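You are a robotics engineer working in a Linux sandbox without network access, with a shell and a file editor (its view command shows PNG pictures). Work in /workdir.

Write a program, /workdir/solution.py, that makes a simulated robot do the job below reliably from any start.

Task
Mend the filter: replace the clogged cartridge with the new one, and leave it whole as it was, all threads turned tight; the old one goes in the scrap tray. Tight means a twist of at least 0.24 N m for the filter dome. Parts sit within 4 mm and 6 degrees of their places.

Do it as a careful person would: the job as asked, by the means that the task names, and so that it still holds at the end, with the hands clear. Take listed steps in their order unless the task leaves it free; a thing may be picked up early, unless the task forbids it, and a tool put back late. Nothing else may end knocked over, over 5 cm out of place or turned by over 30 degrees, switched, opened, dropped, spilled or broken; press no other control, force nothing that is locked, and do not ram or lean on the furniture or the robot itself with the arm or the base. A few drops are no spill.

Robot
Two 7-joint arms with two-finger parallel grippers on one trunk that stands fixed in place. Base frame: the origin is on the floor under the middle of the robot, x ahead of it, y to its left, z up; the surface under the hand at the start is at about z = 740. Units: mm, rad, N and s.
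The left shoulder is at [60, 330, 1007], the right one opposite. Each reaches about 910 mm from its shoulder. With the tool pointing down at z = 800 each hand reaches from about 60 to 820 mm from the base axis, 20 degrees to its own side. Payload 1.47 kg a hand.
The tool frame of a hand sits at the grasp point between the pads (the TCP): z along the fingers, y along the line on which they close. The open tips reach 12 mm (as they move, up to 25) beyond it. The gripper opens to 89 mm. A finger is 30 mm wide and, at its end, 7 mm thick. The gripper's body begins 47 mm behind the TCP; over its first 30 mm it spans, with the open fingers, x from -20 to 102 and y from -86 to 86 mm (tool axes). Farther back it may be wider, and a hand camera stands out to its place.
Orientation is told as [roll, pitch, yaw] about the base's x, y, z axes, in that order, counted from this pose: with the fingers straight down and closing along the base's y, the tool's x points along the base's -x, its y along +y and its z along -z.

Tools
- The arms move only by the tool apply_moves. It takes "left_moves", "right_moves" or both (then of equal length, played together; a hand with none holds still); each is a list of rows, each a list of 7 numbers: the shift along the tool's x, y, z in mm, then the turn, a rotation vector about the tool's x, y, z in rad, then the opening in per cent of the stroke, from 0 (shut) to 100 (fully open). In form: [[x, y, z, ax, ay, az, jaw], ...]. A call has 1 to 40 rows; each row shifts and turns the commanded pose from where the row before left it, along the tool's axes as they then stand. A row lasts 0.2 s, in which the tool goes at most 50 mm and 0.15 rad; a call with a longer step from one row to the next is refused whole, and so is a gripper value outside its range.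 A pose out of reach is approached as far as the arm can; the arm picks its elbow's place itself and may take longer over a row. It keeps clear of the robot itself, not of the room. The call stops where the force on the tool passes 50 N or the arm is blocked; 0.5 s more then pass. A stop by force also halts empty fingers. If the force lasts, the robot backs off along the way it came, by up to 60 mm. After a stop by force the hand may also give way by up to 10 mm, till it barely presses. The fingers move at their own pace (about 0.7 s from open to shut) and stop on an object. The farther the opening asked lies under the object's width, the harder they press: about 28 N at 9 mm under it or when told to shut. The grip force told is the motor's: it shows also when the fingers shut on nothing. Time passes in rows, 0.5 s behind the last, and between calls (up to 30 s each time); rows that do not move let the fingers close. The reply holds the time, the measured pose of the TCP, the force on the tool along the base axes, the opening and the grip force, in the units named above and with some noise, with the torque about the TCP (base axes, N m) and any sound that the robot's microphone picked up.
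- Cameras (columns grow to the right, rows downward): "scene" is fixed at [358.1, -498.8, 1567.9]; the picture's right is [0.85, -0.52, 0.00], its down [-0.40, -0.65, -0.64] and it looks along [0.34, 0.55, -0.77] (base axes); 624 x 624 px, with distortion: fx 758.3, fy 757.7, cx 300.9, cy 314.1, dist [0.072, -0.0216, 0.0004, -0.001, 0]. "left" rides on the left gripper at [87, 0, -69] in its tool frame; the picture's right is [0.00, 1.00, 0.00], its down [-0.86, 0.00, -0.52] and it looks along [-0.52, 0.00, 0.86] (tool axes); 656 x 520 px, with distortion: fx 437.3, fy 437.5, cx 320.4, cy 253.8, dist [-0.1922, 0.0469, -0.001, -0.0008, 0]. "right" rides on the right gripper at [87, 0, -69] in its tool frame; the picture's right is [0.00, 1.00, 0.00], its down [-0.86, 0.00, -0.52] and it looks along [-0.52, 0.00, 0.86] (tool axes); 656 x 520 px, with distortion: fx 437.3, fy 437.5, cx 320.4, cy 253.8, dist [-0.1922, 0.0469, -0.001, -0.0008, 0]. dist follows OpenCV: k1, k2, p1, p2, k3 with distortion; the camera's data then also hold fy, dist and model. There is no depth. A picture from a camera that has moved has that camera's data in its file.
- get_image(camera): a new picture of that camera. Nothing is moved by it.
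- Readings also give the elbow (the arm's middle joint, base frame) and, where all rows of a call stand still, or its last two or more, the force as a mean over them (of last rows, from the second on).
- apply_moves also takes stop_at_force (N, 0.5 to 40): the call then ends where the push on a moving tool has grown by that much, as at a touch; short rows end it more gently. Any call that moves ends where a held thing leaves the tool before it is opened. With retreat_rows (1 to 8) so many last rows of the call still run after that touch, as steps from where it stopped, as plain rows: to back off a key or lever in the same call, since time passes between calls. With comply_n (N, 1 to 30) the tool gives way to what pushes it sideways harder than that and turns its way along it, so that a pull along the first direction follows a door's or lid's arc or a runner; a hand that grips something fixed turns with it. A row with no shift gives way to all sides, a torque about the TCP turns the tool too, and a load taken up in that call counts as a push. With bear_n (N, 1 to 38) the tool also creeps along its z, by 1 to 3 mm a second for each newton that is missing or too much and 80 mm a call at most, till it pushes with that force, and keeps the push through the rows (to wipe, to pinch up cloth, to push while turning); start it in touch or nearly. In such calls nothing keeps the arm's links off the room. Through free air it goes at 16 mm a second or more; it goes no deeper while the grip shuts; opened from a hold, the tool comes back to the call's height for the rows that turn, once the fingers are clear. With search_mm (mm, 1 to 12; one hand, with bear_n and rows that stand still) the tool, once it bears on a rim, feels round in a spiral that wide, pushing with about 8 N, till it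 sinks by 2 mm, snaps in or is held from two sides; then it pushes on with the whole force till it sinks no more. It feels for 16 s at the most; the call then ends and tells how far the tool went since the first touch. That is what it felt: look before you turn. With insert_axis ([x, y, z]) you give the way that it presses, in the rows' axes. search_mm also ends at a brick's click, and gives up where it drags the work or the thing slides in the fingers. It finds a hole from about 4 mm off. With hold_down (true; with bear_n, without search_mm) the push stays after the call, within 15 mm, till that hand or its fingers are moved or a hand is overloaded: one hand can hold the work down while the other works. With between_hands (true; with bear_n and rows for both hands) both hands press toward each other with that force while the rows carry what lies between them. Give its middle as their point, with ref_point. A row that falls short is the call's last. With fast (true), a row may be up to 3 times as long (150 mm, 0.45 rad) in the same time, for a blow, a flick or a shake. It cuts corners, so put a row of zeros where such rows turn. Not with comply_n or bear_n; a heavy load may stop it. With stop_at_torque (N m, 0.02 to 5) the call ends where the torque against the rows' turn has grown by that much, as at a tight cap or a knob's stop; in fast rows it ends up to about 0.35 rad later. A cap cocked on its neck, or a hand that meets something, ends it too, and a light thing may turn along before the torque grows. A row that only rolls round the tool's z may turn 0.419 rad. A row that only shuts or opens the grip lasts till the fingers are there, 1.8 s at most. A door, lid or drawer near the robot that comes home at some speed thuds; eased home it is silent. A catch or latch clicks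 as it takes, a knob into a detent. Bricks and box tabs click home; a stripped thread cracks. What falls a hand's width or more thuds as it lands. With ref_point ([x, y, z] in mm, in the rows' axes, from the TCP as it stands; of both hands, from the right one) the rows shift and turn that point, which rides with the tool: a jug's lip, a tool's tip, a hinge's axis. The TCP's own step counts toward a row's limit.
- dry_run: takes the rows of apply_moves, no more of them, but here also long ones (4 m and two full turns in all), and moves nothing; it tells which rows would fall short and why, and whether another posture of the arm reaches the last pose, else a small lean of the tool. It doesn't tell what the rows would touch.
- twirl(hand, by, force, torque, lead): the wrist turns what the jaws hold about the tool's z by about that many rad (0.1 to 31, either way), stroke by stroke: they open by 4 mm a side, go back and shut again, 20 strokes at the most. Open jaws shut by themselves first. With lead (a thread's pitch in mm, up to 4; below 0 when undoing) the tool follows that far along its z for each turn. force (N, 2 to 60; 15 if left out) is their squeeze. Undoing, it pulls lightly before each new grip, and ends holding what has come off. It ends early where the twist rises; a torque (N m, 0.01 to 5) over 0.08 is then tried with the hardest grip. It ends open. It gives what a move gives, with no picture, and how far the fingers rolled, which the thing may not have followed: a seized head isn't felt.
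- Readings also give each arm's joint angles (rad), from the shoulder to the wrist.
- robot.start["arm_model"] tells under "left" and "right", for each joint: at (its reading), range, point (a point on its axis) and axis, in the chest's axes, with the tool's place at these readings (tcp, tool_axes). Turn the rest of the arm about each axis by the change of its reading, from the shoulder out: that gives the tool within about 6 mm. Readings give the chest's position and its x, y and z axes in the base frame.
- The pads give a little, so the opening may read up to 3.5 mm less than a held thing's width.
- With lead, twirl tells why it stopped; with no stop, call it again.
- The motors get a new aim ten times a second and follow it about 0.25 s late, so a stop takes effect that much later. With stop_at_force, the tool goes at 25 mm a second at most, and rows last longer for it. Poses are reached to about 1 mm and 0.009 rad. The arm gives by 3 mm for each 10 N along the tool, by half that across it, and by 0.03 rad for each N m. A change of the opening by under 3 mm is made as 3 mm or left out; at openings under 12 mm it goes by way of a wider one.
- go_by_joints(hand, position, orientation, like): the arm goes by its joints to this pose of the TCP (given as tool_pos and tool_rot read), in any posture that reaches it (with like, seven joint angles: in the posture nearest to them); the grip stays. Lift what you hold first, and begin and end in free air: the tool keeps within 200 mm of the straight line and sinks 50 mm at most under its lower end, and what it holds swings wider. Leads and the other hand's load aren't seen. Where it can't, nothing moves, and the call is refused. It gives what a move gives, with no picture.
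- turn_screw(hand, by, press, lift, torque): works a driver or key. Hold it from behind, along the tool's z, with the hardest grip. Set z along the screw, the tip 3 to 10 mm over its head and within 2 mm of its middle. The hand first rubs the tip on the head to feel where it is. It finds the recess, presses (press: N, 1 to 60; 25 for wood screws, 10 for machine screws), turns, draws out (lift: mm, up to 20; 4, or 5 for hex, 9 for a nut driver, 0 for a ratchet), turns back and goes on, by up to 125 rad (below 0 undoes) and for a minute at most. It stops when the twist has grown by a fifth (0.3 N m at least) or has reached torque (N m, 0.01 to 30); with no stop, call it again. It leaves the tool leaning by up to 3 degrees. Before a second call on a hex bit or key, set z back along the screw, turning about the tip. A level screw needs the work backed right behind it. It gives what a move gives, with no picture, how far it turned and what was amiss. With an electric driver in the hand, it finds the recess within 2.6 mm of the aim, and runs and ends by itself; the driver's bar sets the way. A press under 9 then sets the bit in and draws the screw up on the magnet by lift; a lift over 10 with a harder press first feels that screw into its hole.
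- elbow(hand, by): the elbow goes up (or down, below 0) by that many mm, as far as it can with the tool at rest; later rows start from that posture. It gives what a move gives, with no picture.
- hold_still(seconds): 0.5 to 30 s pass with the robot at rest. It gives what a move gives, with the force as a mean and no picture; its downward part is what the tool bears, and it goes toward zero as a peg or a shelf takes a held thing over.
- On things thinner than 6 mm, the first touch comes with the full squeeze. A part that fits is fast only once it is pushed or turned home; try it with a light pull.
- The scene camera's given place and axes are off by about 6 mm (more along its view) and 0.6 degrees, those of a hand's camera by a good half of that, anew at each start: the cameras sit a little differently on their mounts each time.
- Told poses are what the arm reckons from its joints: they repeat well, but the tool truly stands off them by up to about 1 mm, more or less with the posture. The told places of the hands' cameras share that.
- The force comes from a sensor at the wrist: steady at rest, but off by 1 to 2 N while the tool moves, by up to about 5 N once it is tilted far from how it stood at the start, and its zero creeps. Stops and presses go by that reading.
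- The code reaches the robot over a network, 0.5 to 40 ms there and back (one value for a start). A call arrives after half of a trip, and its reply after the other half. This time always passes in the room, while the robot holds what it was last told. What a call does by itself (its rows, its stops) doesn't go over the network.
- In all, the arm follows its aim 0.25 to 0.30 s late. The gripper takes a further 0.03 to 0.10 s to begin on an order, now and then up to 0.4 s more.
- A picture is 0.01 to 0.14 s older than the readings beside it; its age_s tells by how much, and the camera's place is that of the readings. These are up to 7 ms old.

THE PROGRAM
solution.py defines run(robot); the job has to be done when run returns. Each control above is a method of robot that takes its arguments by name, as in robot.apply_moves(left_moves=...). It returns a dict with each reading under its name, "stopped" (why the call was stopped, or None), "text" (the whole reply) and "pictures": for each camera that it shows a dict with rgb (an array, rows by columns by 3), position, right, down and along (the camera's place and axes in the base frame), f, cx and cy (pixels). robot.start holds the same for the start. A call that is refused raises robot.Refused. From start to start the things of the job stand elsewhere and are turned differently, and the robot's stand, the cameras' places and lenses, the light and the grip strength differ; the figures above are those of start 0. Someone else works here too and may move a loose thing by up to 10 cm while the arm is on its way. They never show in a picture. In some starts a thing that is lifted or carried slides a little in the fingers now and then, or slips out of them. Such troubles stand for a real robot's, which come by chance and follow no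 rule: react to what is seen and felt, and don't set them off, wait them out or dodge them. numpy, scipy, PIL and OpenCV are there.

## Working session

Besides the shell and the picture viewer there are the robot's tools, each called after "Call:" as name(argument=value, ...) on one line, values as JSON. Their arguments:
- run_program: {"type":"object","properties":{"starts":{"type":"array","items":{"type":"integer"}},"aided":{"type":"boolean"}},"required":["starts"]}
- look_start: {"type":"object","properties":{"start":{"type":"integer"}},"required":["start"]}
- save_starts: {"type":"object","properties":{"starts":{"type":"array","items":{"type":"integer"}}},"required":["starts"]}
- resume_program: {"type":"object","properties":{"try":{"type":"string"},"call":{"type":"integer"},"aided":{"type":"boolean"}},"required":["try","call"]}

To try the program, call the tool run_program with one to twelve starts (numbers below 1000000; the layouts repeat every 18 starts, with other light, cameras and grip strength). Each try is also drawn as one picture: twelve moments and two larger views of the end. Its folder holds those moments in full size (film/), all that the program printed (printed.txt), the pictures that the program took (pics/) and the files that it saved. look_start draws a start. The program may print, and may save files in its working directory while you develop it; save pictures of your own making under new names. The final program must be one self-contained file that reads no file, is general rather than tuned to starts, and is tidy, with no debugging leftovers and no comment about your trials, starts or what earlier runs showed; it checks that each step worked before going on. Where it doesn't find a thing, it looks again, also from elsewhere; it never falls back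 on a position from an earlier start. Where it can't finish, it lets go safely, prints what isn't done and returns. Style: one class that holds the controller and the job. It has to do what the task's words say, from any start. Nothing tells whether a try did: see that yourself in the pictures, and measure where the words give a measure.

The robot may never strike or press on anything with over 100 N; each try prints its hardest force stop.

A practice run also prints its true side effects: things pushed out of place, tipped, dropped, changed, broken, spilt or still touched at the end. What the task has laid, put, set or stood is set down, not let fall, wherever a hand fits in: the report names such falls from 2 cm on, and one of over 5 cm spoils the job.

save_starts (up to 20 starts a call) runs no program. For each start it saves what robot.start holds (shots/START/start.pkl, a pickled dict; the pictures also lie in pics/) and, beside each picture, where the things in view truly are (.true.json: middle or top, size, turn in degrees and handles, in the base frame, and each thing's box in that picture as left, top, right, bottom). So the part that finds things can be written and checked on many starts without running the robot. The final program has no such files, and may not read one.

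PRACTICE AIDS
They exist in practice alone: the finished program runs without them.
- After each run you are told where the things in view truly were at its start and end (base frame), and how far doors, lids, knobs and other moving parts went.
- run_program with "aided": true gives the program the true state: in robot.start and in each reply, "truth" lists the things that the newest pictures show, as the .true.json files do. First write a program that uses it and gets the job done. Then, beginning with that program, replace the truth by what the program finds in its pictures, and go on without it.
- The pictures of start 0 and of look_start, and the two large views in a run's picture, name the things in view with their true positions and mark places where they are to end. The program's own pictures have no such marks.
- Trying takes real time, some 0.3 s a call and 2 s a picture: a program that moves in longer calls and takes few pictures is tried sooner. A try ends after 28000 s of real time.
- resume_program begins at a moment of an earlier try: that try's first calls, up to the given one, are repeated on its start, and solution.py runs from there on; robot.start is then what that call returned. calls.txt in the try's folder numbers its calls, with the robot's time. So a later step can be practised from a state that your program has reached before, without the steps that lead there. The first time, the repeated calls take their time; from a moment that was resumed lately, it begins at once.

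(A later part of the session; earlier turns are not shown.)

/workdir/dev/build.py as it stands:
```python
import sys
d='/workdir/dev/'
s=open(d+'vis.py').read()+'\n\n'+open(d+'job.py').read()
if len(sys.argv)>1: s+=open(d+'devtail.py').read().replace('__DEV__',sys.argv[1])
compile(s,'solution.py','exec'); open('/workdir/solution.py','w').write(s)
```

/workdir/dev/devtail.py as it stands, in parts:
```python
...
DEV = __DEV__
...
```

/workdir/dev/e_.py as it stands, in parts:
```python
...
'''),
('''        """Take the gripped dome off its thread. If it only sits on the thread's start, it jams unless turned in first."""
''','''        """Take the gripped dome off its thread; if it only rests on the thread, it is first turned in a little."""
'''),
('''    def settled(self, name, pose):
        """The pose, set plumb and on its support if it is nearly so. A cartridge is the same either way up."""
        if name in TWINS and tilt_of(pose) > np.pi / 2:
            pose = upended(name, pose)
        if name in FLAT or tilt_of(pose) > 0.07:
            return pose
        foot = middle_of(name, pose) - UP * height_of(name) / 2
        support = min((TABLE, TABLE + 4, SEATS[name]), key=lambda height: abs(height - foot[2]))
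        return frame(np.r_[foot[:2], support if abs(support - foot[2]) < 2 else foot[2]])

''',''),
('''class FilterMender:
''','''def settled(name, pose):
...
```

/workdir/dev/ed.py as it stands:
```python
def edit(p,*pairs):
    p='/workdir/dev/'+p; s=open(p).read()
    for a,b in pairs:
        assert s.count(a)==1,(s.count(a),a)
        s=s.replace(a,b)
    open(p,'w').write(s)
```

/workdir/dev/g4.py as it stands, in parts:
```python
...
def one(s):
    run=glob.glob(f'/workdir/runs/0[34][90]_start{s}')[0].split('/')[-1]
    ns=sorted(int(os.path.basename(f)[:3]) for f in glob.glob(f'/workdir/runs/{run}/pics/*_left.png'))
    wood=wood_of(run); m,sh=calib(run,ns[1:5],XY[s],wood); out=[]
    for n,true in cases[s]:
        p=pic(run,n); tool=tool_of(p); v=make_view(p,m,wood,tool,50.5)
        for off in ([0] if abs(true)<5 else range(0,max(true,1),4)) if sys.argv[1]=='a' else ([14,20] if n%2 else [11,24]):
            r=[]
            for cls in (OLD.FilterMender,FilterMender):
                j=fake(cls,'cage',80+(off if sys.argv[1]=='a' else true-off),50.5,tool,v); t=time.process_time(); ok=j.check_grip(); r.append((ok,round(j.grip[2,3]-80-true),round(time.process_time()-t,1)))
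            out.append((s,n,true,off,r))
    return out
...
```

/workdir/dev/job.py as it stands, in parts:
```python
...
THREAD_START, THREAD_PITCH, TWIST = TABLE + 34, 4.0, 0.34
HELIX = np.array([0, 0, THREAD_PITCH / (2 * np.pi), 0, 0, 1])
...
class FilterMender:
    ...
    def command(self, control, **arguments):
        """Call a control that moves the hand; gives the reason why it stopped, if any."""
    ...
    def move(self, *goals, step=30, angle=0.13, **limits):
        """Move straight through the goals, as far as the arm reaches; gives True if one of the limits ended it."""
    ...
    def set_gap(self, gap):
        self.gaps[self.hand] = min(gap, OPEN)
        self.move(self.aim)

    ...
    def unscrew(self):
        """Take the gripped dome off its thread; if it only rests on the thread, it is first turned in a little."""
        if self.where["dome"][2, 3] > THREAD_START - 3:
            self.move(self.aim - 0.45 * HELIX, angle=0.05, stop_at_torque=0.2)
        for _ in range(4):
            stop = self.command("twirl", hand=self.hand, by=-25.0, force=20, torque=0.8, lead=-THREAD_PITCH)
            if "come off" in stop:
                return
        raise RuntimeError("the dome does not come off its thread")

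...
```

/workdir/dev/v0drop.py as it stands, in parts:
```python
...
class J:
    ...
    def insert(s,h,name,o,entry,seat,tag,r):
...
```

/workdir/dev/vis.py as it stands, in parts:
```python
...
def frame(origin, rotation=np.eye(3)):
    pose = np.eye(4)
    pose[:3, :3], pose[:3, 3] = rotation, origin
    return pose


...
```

View /workdir/v/a.png

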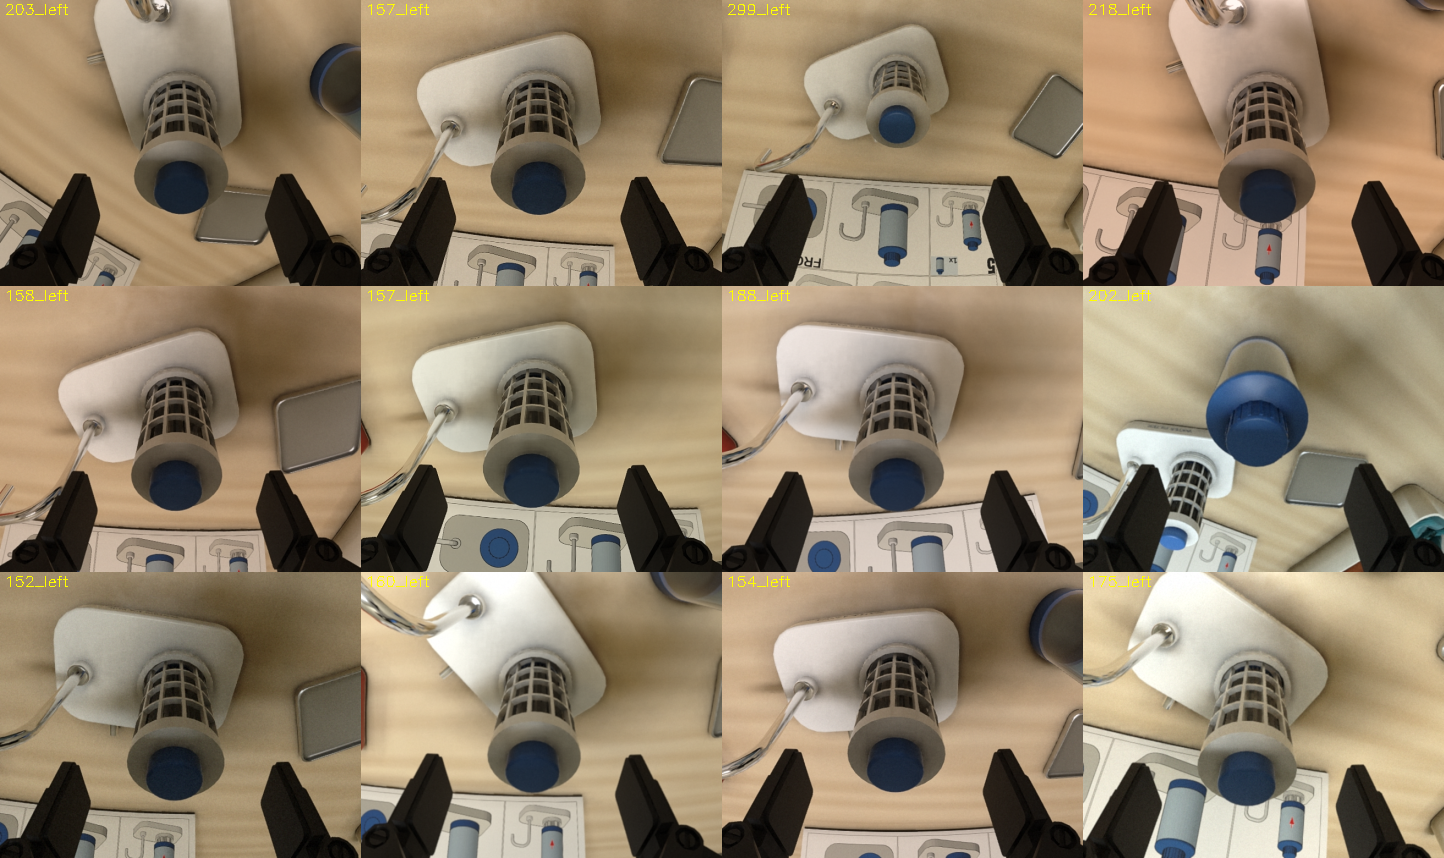

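View /workdir/v/b.png

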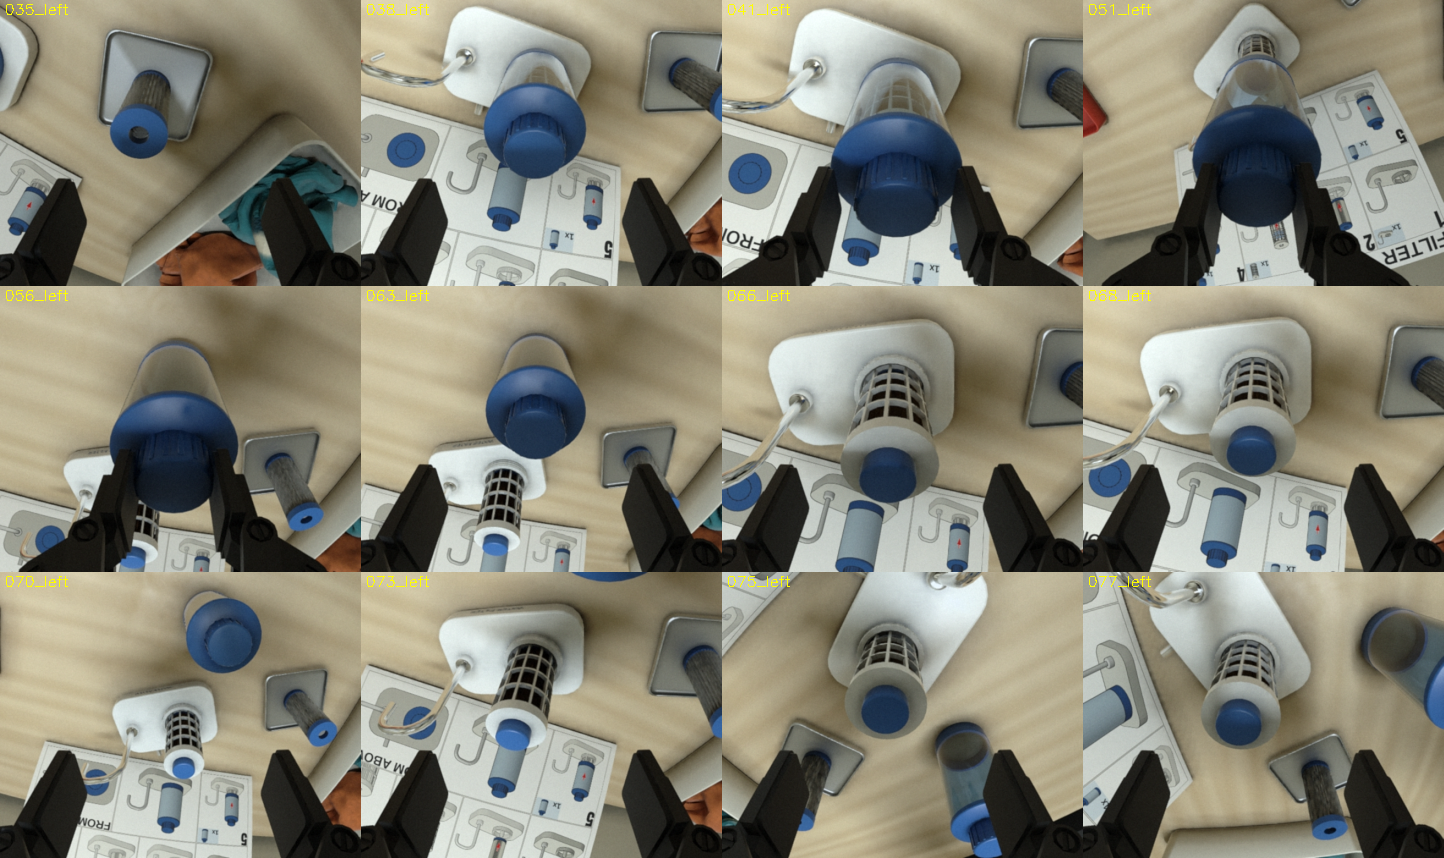

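```bash
cd /workdir && cat > dev/peek.py <<'EOF'
def run(robot):
    s = robot.start
    print({k: s.get(k) for k in ("t", "left_tool_pos", "left_tool_rot", "left_wrist_force", "left_ft_torque", "left_finger_gap")}, s["left_joint angles"][6])
    print([l for l in s["text"].split("\n") if not l.startswith(("left_", "right_", "chest"))])
EOF
cp dev/peek.py solution.py; for d in runs/054_start* runs/048_start* runs/044_start* runs/040_start* runs/039_start* runs/038_start*; do awk -v d=$d '{ if ($4=="twirl") s = s sprintf(" %d", $2 - p); p = $2 } END { print d, s }' $d/calls.txt; done | sed 's/runs\///' | paste - - - | column -t -s $'\t'
```

```text
bash: column: command not found
```

Call:
resume_program(try="054_start171", call=33)

```text
start 171: the program ran to its end; ended at 137 s after 0 calls; force stops 0; side effects: none; picture: runs/055_start171/film.png
truly, at the start (base frame, mm): water filter middle [743.0, 174.0, 810.0], turned -91.0 degrees; new cartridge middle [663.0, 399.0, 794.0], turned 113.0 degrees; cartridge cage middle [735.0, 220.0, 816.0], turned -91.0 degrees; sealing stopper middle [735.0, 220.0, 865.0], turned -91.0 degrees; filter dome middle [735.0, 220.0, 841.0], turned -91.0 degrees; clogged cartridge middle [735.0, 220.0, 814.0], turned -91.0 degrees; scrap top [664.0, -172.0, 744.0], turned -95.0 degrees; scrap tray middle [664.0, -172.0, 760.0], turned -95.0 degrees
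truly, at the end (base frame, mm): water filter middle [742.0, 174.0, 810.0], turned -91.0 degrees; new cartridge middle [663.0, 399.0, 794.0], turned 113.0 degrees; cartridge cage middle [735.0, 220.0, 816.0], turned -91.0 degrees; sealing stopper middle [735.0, 220.0, 865.0], turned -91.0 degrees; filter dome middle [735.0, 220.0, 851.0], turned -142.0 degrees; clogged cartridge middle [735.0, 220.0, 814.0], turned -91.0 degrees; scrap top [664.0, -172.0, 744.0], turned -95.0 degrees; filter leaflet middle [929.0, 186.0, 873.0], turned -88.0 degrees; steel dish middle [663.0, 399.0, 745.0], turned -67.0 degrees; scrap tray middle [664.0, -172.0, 760.0], turned -95.0 degrees; network plug middle [616.0, -338.0, 746.0], turned 90.0 degrees; network plug middle [616.0, -382.0, 746.0], turned 90.0 degrees; power plug middle [618.0, -438.0, 745.0], turned 90.0 degrees; teal t-shirt middle [680.0, 633.0, 781.0], its own corners (two of the hem, then the upper outer ends) [[744.0, 633.0, 746.0], [683.0, 630.0, 746.0], [645.0, 727.0, 746.0], [730.0, 552.0, 746.0]], the middle of its top edge [605.0, 662.0, 751.0], 18% lying open; blue network lead middle [748.0, -360.0, 743.0]
{'t': 136.6, 'left_tool_pos': [734.4, 220.4, 934.5], 'left_tool_rot': [-0.004, 0.0, -0.539], 'left_wrist_force': [-0.1, 0.3, -0.1], 'left_ft_torque': [-0.04, -0.02, 0.0], 'left_finger_gap': 56.9} 2.625
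['t: 136.6', 'fingers rolled: -17.977', 'strokes: 6']
```

Call:
resume_program(try="054_start171", call=34)

```text
start 171: the program ran to its end; ended at 177 s after 0 calls; force stops 0; side effects: none; picture: runs/056_start171/film.png
truly, at the start (base frame, mm): water filter middle [743.0, 174.0, 810.0], turned -91.0 degrees; new cartridge middle [663.0, 399.0, 794.0], turned 113.0 degrees; cartridge cage middle [735.0, 220.0, 816.0], turned -91.0 degrees; sealing stopper middle [735.0, 220.0, 865.0], turned -91.0 degrees; filter dome middle [735.0, 220.0, 841.0], turned -91.0 degrees; clogged cartridge middle [735.0, 220.0, 814.0], turned -91.0 degrees; scrap top [664.0, -172.0, 744.0], turned -95.0 degrees; scrap tray middle [664.0, -172.0, 760.0], turned -95.0 degrees
truly, at the end (base frame, mm): water filter middle [690.0, 227.0, 810.0], turned 162.0 degrees; new cartridge middle [663.0, 399.0, 794.0], turned 113.0 degrees; cartridge cage middle [737.0, 221.0, 816.0], turned 161.0 degrees; sealing stopper middle [736.0, 220.0, 865.0], turned 161.0 degrees; filter dome middle [737.0, 221.0, 851.0], turned 112.0 degrees; clogged cartridge middle [737.0, 221.0, 814.0], turned 161.0 degrees; scrap top [664.0, -172.0, 744.0], turned -95.0 degrees; filter leaflet middle [947.0, 187.0, 873.0], turned -89.0 degrees; steel dish middle [663.0, 399.0, 745.0], turned -67.0 degrees; scrap tray middle [664.0, -172.0, 760.0], turned -95.0 degrees; network plug middle [616.0, -338.0, 746.0], turned 90.0 degrees; network plug middle [616.0, -382.0, 746.0], turned 90.0 degrees; power plug middle [618.0, -438.0, 745.0], turned 90.0 degrees; teal t-shirt middle [680.0, 633.0, 781.0], its own corners (two of the hem, then the upper outer ends) [[744.0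, 633.0, 746.0], [683.0, 630.0, 746.0], [645.0, 727.0, 746.0], [730.0, 552.0, 746.0]], the middle of its top edge [605.0, 662.0, 751.0], 18% lying open; blue network lead middle [748.0, -360.0, 743.0]
{'t': 177.0, 'left_tool_pos': [735.8, 220.7, 936.9], 'left_tool_rot': [0.01, -0.002, -2.85], 'left_wrist_force': [0.1, 0.2, 0.1], 'left_ft_torque': [-0.03, 0.01, 0.01], 'left_finger_gap': 56.9} 0.429
['t: 177.0', 'fingers rolled: -3.543', 'strokes: 4', 'stopped: it turns too hard, or the strokes slip, at about 0.59 N m']
```

Call:
resume_program(try="054_start171", call=35)

```text
start 171: the program ran to its end; ended at 187 s after 0 calls; force stops 0; side effects: wf dome is still touched; picture: runs/057_start171/film.png
truly, at the start (base frame, mm): water filter middle [743.0, 174.0, 810.0], turned -91.0 degrees; new cartridge middle [663.0, 399.0, 794.0], turned 113.0 degrees; cartridge cage middle [735.0, 220.0, 816.0], turned -91.0 degrees; sealing stopper middle [735.0, 220.0, 865.0], turned -91.0 degrees; filter dome middle [735.0, 220.0, 841.0], turned -91.0 degrees; clogged cartridge middle [735.0, 220.0, 814.0], turned -91.0 degrees; scrap top [664.0, -172.0, 744.0], turned -95.0 degrees; scrap tray middle [664.0, -172.0, 760.0], turned -95.0 degrees
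truly, at the end (base frame, mm): water filter middle [760.0, 179.0, 810.0], turned -65.0 degrees; new cartridge middle [663.0, 399.0, 794.0], turned 113.0 degrees; cartridge cage middle [733.0, 217.0, 816.0], turned -67.0 degrees; sealing stopper middle [734.0, 217.0, 865.0], turned -67.0 degrees; filter dome middle [734.0, 217.0, 856.0], turned -114.0 degrees; clogged cartridge middle [733.0, 217.0, 814.0], turned -66.0 degrees; scrap top [664.0, -172.0, 744.0], turned -95.0 degrees; filter leaflet middle [947.0, 187.0, 873.0], turned -89.0 degrees; steel dish middle [663.0, 399.0, 745.0], turned -67.0 degrees; scrap tray middle [664.0, -172.0, 760.0], turned -95.0 degrees; network plug middle [616.0, -338.0, 746.0], turned 90.0 degrees; network plug middle [616.0, -382.0, 746.0], turned 90.0 degrees; power plug middle [618.0, -438.0, 745.0], turned 90.0 degrees; blue network lead middle [748.0, -360.0, 743.0]
{'t': 186.6, 'left_tool_pos': [734.1, 216.6, 941.7], 'left_tool_rot': [0.0, -0.002, -0.41], 'left_wrist_force': [0.2, 0.2, -1.5], 'left_ft_torque': [-0.03, 0.02, 0.0], 'left_finger_gap': 37.7} 2.775
['t: 186.6', 'fingers rolled: -2.443', 'strokes: 2', 'stopped: it has come off its thread and is still held']
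```

```bash
cd /workdir && cp dev/final_6.py solution.py
```

```text
(no output)
```

```bash
cd /workdir
for d in runs/054_start* runs/048_start* runs/044_start* runs/040_start* runs/039_start* runs/038_start*; do awk -v d=$d '{ if ($4=="twirl") s = s sprintf(" %d", $2 - p); p = $2 } END { printf "%s:%s | ", substr(d,15), s }' $d/calls.txt; done; echo; grep -h "twirl\]" runs/053_start*/printed.txt runs/049_start*/printed.txt | cut -c1-150; echo; grep -h "twirl\]" runs/0[23]*_start*/printed.txt | sed 's/.*twirl\] //; s/fingers rolled: -\([0-9]*\)\.[0-9]*/\1/' | sort | uniq -c | sort -k1nr | head -40
```

```text
164: 66 10 | 165: 65 | 166: 66 | 167: 64 | 168: 65 | 169: 65 | 170: 66 | 171: 69 40 9 | 172: 65 | 173: 65 | 174: 65 | 175: 66 | 152: 68 | 153: 66 | 154: 65 | 155: 66 | 156: 66 | 157: 66 | 158: 66 | 159: 66 | 160: 66 | 161: 65 | 162: 66 | 163: 66 | 135: 67 | 136: 65 | 137: 65 | 138: 65 | 139: 65 | 140: 65 | 141: 66 | 142: 67 | 143: 66 | 144: 66 | 145: 66 | 151: 66 | 118: 66 | 119: 65 | 120: 64 | 121: 65 | 122: 66 | 123: 66 | 124: 65 | 125: 65 | 126: 66 | 127: 66 10 | 128: 65 | 129: 65 | 106: 65 | 107: 65 | 108: 65 | 109: 65 | 110: 67 | 111: 65 | 112: 65 | 113: 66 | 114: 66 | 115: 65 10 | 116: 66 | 117: 66 | 100: 65 | 101: 65 | 102: 66 10 | 103: 65 | 104: 65 | 105: 65 | 
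      [32 twirl] fingers rolled: -17.977 | strokes: 6 | stopped: it has come off its thread and is still held
      [33 twirl] fingers rolled: -17.977 | strokes: 6 | stopped: it has come off its thread and is still held
      [33 twirl] fingers rolled: -17.977 | strokes: 6 | stopped: it has come off its thread and is still held
      [33 twirl] fingers rolled: -17.977 | strokes: 6 | stopped: it has come off its thread and is still held
      [35 twirl] fingers rolled: -17.977 | strokes: 6 | stopped: it has come off its thread and is still held
      [35 twirl] fingers rolled: -17.977 | strokes: 6 | stopped: it has come off its thread and is still held
      [35 twirl] fingers rolled: -17.977 | strokes: 6 | stopped: it has come off its thread and is still held
      [33 twirl] fingers rolled: -17.977 | strokes: 6 | stopped: it has come off its thread and is still held
      [34 twirl] fingers rolled: -17.977 | strokes: 6 | stopped: it has come off its thread and is still held

     44 17 | strokes: 6 | stopped: it has come off its thread and is still held
     10 5 | strokes: 2 | stopped: it has come off its thread and is still held
      1 8 | strokes: 3 | stopped: it has come off its thread and is still held
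```

```bash
cd /workdir/dev && cat > /tmp/e.py <<'EOF'
import sys; sys.path.insert(0, '/workdir/dev')
from ed import edit
edit('job.py',
('''        """Take the gripped dome off its thread; if it only rests on the thread, it is first turned in a little."""
        if self.where["dome"][2, 3] > THREAD_START - 3:
            self.move(self.aim - 0.45 * HELIX, angle=0.05, stop_at_torque=0.2)
        for _ in range(4):
            stop = self.command("twirl", hand=self.hand, by=-25.0, force=20, torque=0.8, lead=-THREAD_PITCH)
            if "come off" in stop:
                return
''','''        """Take the gripped dome off its thread.

        If it is let go at the thread's end, it jams till it is turned in a little. So the last turn has a call of its
        own, with too little twist to drag the loose base round."""
        angle = (THREAD_START - self.where["dome"][2, 3]) / HELIX[2]
        strokes = dict(hand=self.hand, force=20, lead=-THREAD_PITCH)
        if angle > 8:
            self.command("twirl", by=-3.0 * int((angle - 5) / 3), torque=0.8, **strokes)
        for attempt in range(3):
            if attempt or angle < 5:
                self.set_gap(0)
                self.move(self.aim - 0.45 * HELIX, angle=0.05, stop_at_torque=0.2)
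            if "come off" in self.command("twirl", by=-12.0, torque=0.15, **strokes):
                return
'''))
EOF
python3 /tmp/e.py && cat > y1.py <<'EOF'
j.hand = 'left'; j.step = 'x'; DEV['trace'] = ['x']
j.where['dome'] = frame([735, 220, THREAD_START - 4.3]); j.gaps['left'] = 57
j.unscrew()
print('done')
EOF
cd .. && python3 dev/build.py "dict(verbose=1, exp='y1.py')"
```

```text
(no output)
```

Call:
resume_program(try="054_start171", call=33, aided=true)

```text
start 171: the program ran to its end; ended at 170 s after 4 calls; force stops 0; side effects: wf dome is still touched; picture: runs/058_start171/film.png
truly, at the start (base frame, mm): water filter middle [743.0, 174.0, 810.0], turned -91.0 degrees; new cartridge middle [663.0, 399.0, 794.0], turned 113.0 degrees; cartridge cage middle [735.0, 220.0, 816.0], turned -91.0 degrees; sealing stopper middle [735.0, 220.0, 865.0], turned -91.0 degrees; filter dome middle [735.0, 220.0, 841.0], turned -91.0 degrees; clogged cartridge middle [735.0, 220.0, 814.0], turned -91.0 degrees; scrap top [664.0, -172.0, 744.0], turned -95.0 degrees; scrap tray middle [664.0, -172.0, 760.0], turned -95.0 degrees
truly, at the end (base frame, mm): water filter middle [745.0, 174.0, 810.0], turned -88.0 degrees; new cartridge middle [663.0, 399.0, 794.0], turned 113.0 degrees; cartridge cage middle [734.0, 220.0, 816.0], turned -88.0 degrees; sealing stopper middle [735.0, 220.0, 865.0], turned -88.0 degrees; filter dome middle [734.0, 219.0, 857.0], turned 35.0 degrees; clogged cartridge middle [734.0, 220.0, 814.0], turned -88.0 degrees; scrap top [664.0, -172.0, 744.0], turned -95.0 degrees; filter leaflet middle [929.0, 186.0, 873.0], turned -88.0 degrees; steel dish middle [663.0, 399.0, 745.0], turned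 -67.0 degrees; scrap tray middle [664.0, -172.0, 760.0], turned -95.0 degrees; network plug middle [616.0, -338.0, 746.0], turned 90.0 degrees; network plug middle [616.0, -382.0, 746.0], turned 90.0 degrees; power plug middle [618.0, -438.0, 745.0], turned 90.0 degrees; blue network lead middle [748.0, -360.0, 743.0]; teal t-shirt middle [680.0, 633.0, 781.0], its own corners (two of the hem, then the upper outer ends) [[744.0, 633.0, 746.0], [683.0, 630.0, 746.0], [645.0, 727.0, 746.0], [730.0, 552.0, 746.0]], the middle of its top edge [605.0, 662.0, 751.0], 18% lying open
```

```bash
cd /workdir && cp dev/final_6.py solution.py && cut -c1-260 runs/058_start171/printed.txt | head -30
```

```text
DEV DROPS {} {}
      [1 twirl] fingers rolled: -0.035 | strokes: 2 | stopped: the twist at the wrist rose to the torque asked for
   1   157     cmd twirl at [734.4, 220.3, 934.9, -0.01, 0.0, 2.75] miss [0.0, -0.1, 0.4, -0.003, 0.001, -2.997] F [0.1, 0.1, 0.1] T [-0.02, 0.01, 0.0] gap 56.4 elbow [314.0, 290.0, 1157.0]
   2   159     cmd apply_moves at [734.1, 219.5, 935.0, -0.01, 0.0, 2.74] miss [-0.3, -0.8, 0.1, 0.0, 0.0, -0.002] F [-0.1, -0.3, 0.0] T [0.02, -0.01, 0.0] gap 37.2 elbow [314.0, 290.0, 1157.0]
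   2   159   shut 37.2 [734.1, 219.5, 935.0, -0.01, 0.0, 2.75] F [-0.1, -0.3, 0.0]
   3   162     cmd apply_moves at [734.2, 219.6, 934.7, -0.01, 0.01, 2.3] miss [0.1, 0.1, -0.014, 0.0, 0.004, 0.001] F [-0.1, -0.3, 0.3] T [0.02, -0.02, 0.03] gap 37.2 elbow [316.0, 294.0, 1155.0]
      [4 twirl] fingers rolled: -3.491 | strokes: 2 | stopped: it has come off its thread and is still held
   4   170     cmd twirl at [733.8, 218.8, 941.4, -0.01, 0.0, 5.79] miss [-0.4, -0.8, 6.7, -0.001, -0.001, 3.494] F [0.0, 0.0, -1.5] T [0.0, -0.01, 0.0] gap 37.2 elbow [311.0, 261.0, 1151.0]
done
real 57 s cpu 0
                                                                                                                                                                                                                                                                    
```

```bash
cd /workdir && python3 dev/build.py && cp solution.py dev/final_7.py && awk 'length>120' solution.py | wc -l; awk '{printf "%s:%s%s ", $1, int($2), ($4=="apply_moves"?"":substr($4,1,3))}' runs/054_start167/calls.txt | cut -c1-2200; echo; ls runs/054_start167/pics/*.png | xargs -n1 basename | sed 's/_left.png/L/; s/_right.png/R/' | tr '\n' ' '
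```

```text
0
1:5 2:6get 3:11 4:11get 5:14 6:14get 7:17 8:17get 9:22 10:27 11:27get 12:32 13:32get 14:35 15:35get 16:39 17:39get 18:41elb 19:45 20:45get 21:50 22:50get 23:53 24:53get 25:57 26:57get 27:58dry 28:62 29:62get 30:65 31:65get 32:66 33:68 34:69 35:70 36:135twi 37:136 38:140 39:140get 40:140dry 41:148 42:150 43:152elb 44:152get 45:153 46:156 47:158 48:159 49:161 50:161get 51:161dry 52:162elb 53:166 54:166get 55:168 56:168get 57:170 58:171 59:172 60:174 61:175 62:178 63:178get 64:180dry 65:185 66:185get 67:187 68:192 69:193 70:194 71:196 72:196get 73:196dry 74:200 75:200get 76:203 77:203get 78:204 79:206 80:207 81:208 82:209 83:212 84:212get 85:212dry 86:214 87:216 88:216dry 89:217elb 90:218 91:219elb 92:221 93:222elb 94:222 95:223elb 96:226 97:227elb 98:227get 99:229 100:233 101:234 102:236 103:237 104:237get 105:242 106:242get 107:245 108:245get 109:248 110:248get 111:253 112:253get 113:256 114:261 115:261get 116:265 117:270 118:270get 119:273 120:276 121:276get 122:280 123:280dry 124:285 125:285get 126:288 127:288get 128:289 129:291 130:292 131:294 132:294get 133:295dry 134:299 135:299get 136:301 137:307 138:309 139:310 140:312 141:312get 142:317 143:317dry 144:318elb 145:322 146:322get 147:325 148:325get 149:326 150:328 151:329 152:330 153:331 154:334 155:334get 156:334dry 157:337 158:337get 159:340 160:341 161:342 162:343 163:346 164:348 165:349 166:351 167:351get 168:351dry 169:355 170:355get 171:357 172:357get 173:359 174:360 175:362 176:363 177:365 178:365get 179:366dry 180:371 181:371get 182:375 183:381 184:382 185:384 186:386 187:388 188:389 189:389get 190:389dry 191:393 192:393get 193:395 194:395get 195:397 196:398 197:400 198:400get 199:400dry 200:405 201:405get 202:411 203:412 204:414 205:415 206:417 207:418 208:418get 209:425 210:425get 211:428 212:428get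 213:430 214:441 215:443 216:451 217:452 218:464 219:465 220:472 221:474 222:485 223:487 224:494 225:495 226:505 227:506 228:512 229:514 230:515 231:516 232:517 233:518 234:519 235:521 236:522 237:523 238:525 239:526 240:526get 241:534 

000L 000R 000_scene.png 003R 006R 008R 011R 015L 018L 020L 023L 027L 030L 032L 035L 039L 041L 051L 057L 064L 068L 071L 079L 082L 089L 092L 095L 102L 118L 124L 127L 129L 131L 133L 137L 141R 144L 149R 151R 156R 159R 166R 172L 174L 182L 185L 194L 198L 200L 206L 209L 218L 221L 224L 228L 231L 239L 241L 243L 275L 
```

View /workdir/runs/054_start167/film.png

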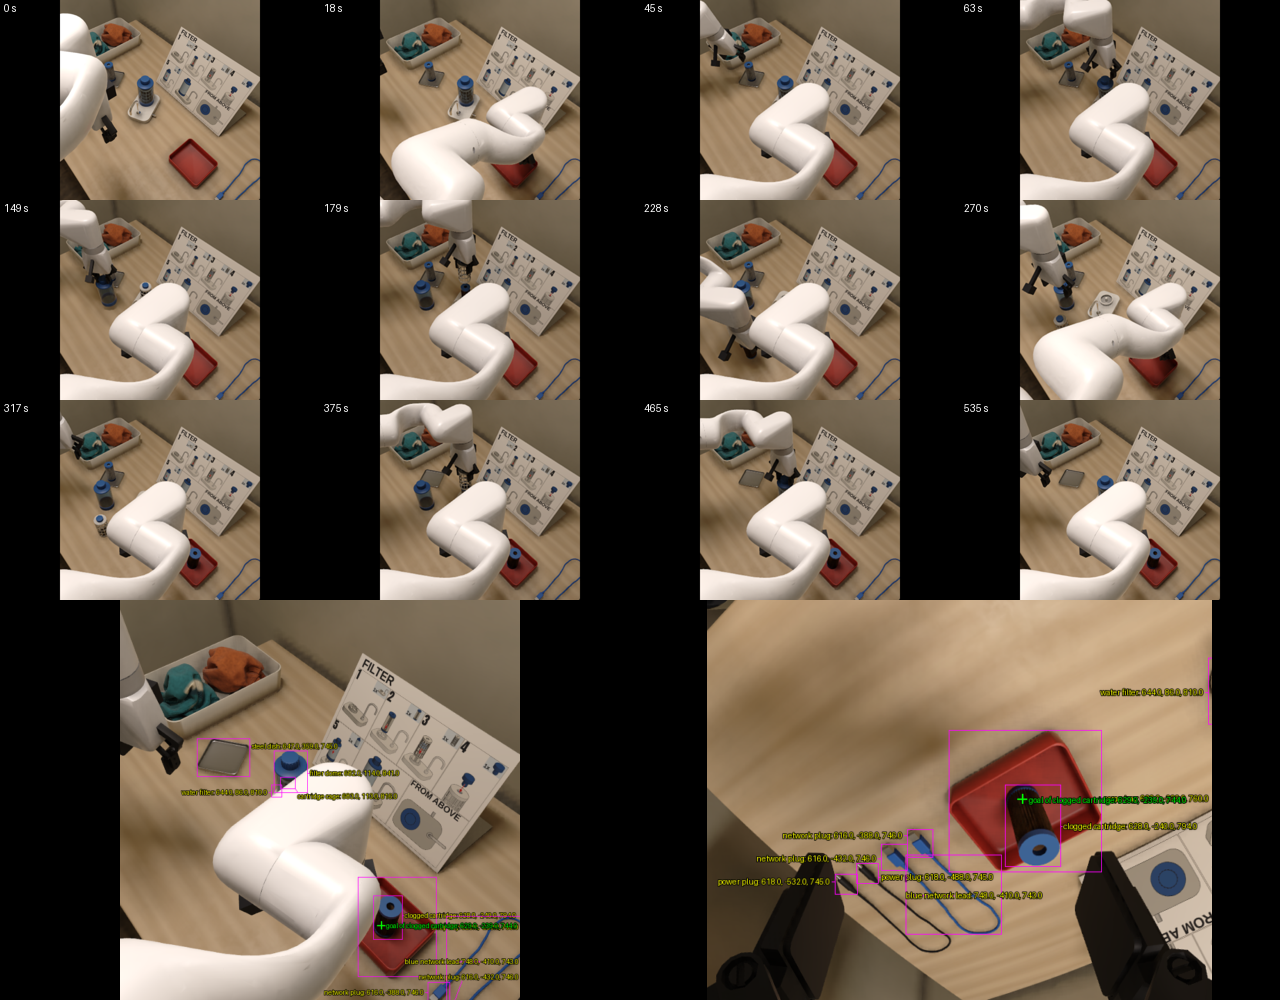

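```bash
cd /workdir && cmp solution.py dev/final_7.py
```

```text
(no output)
```

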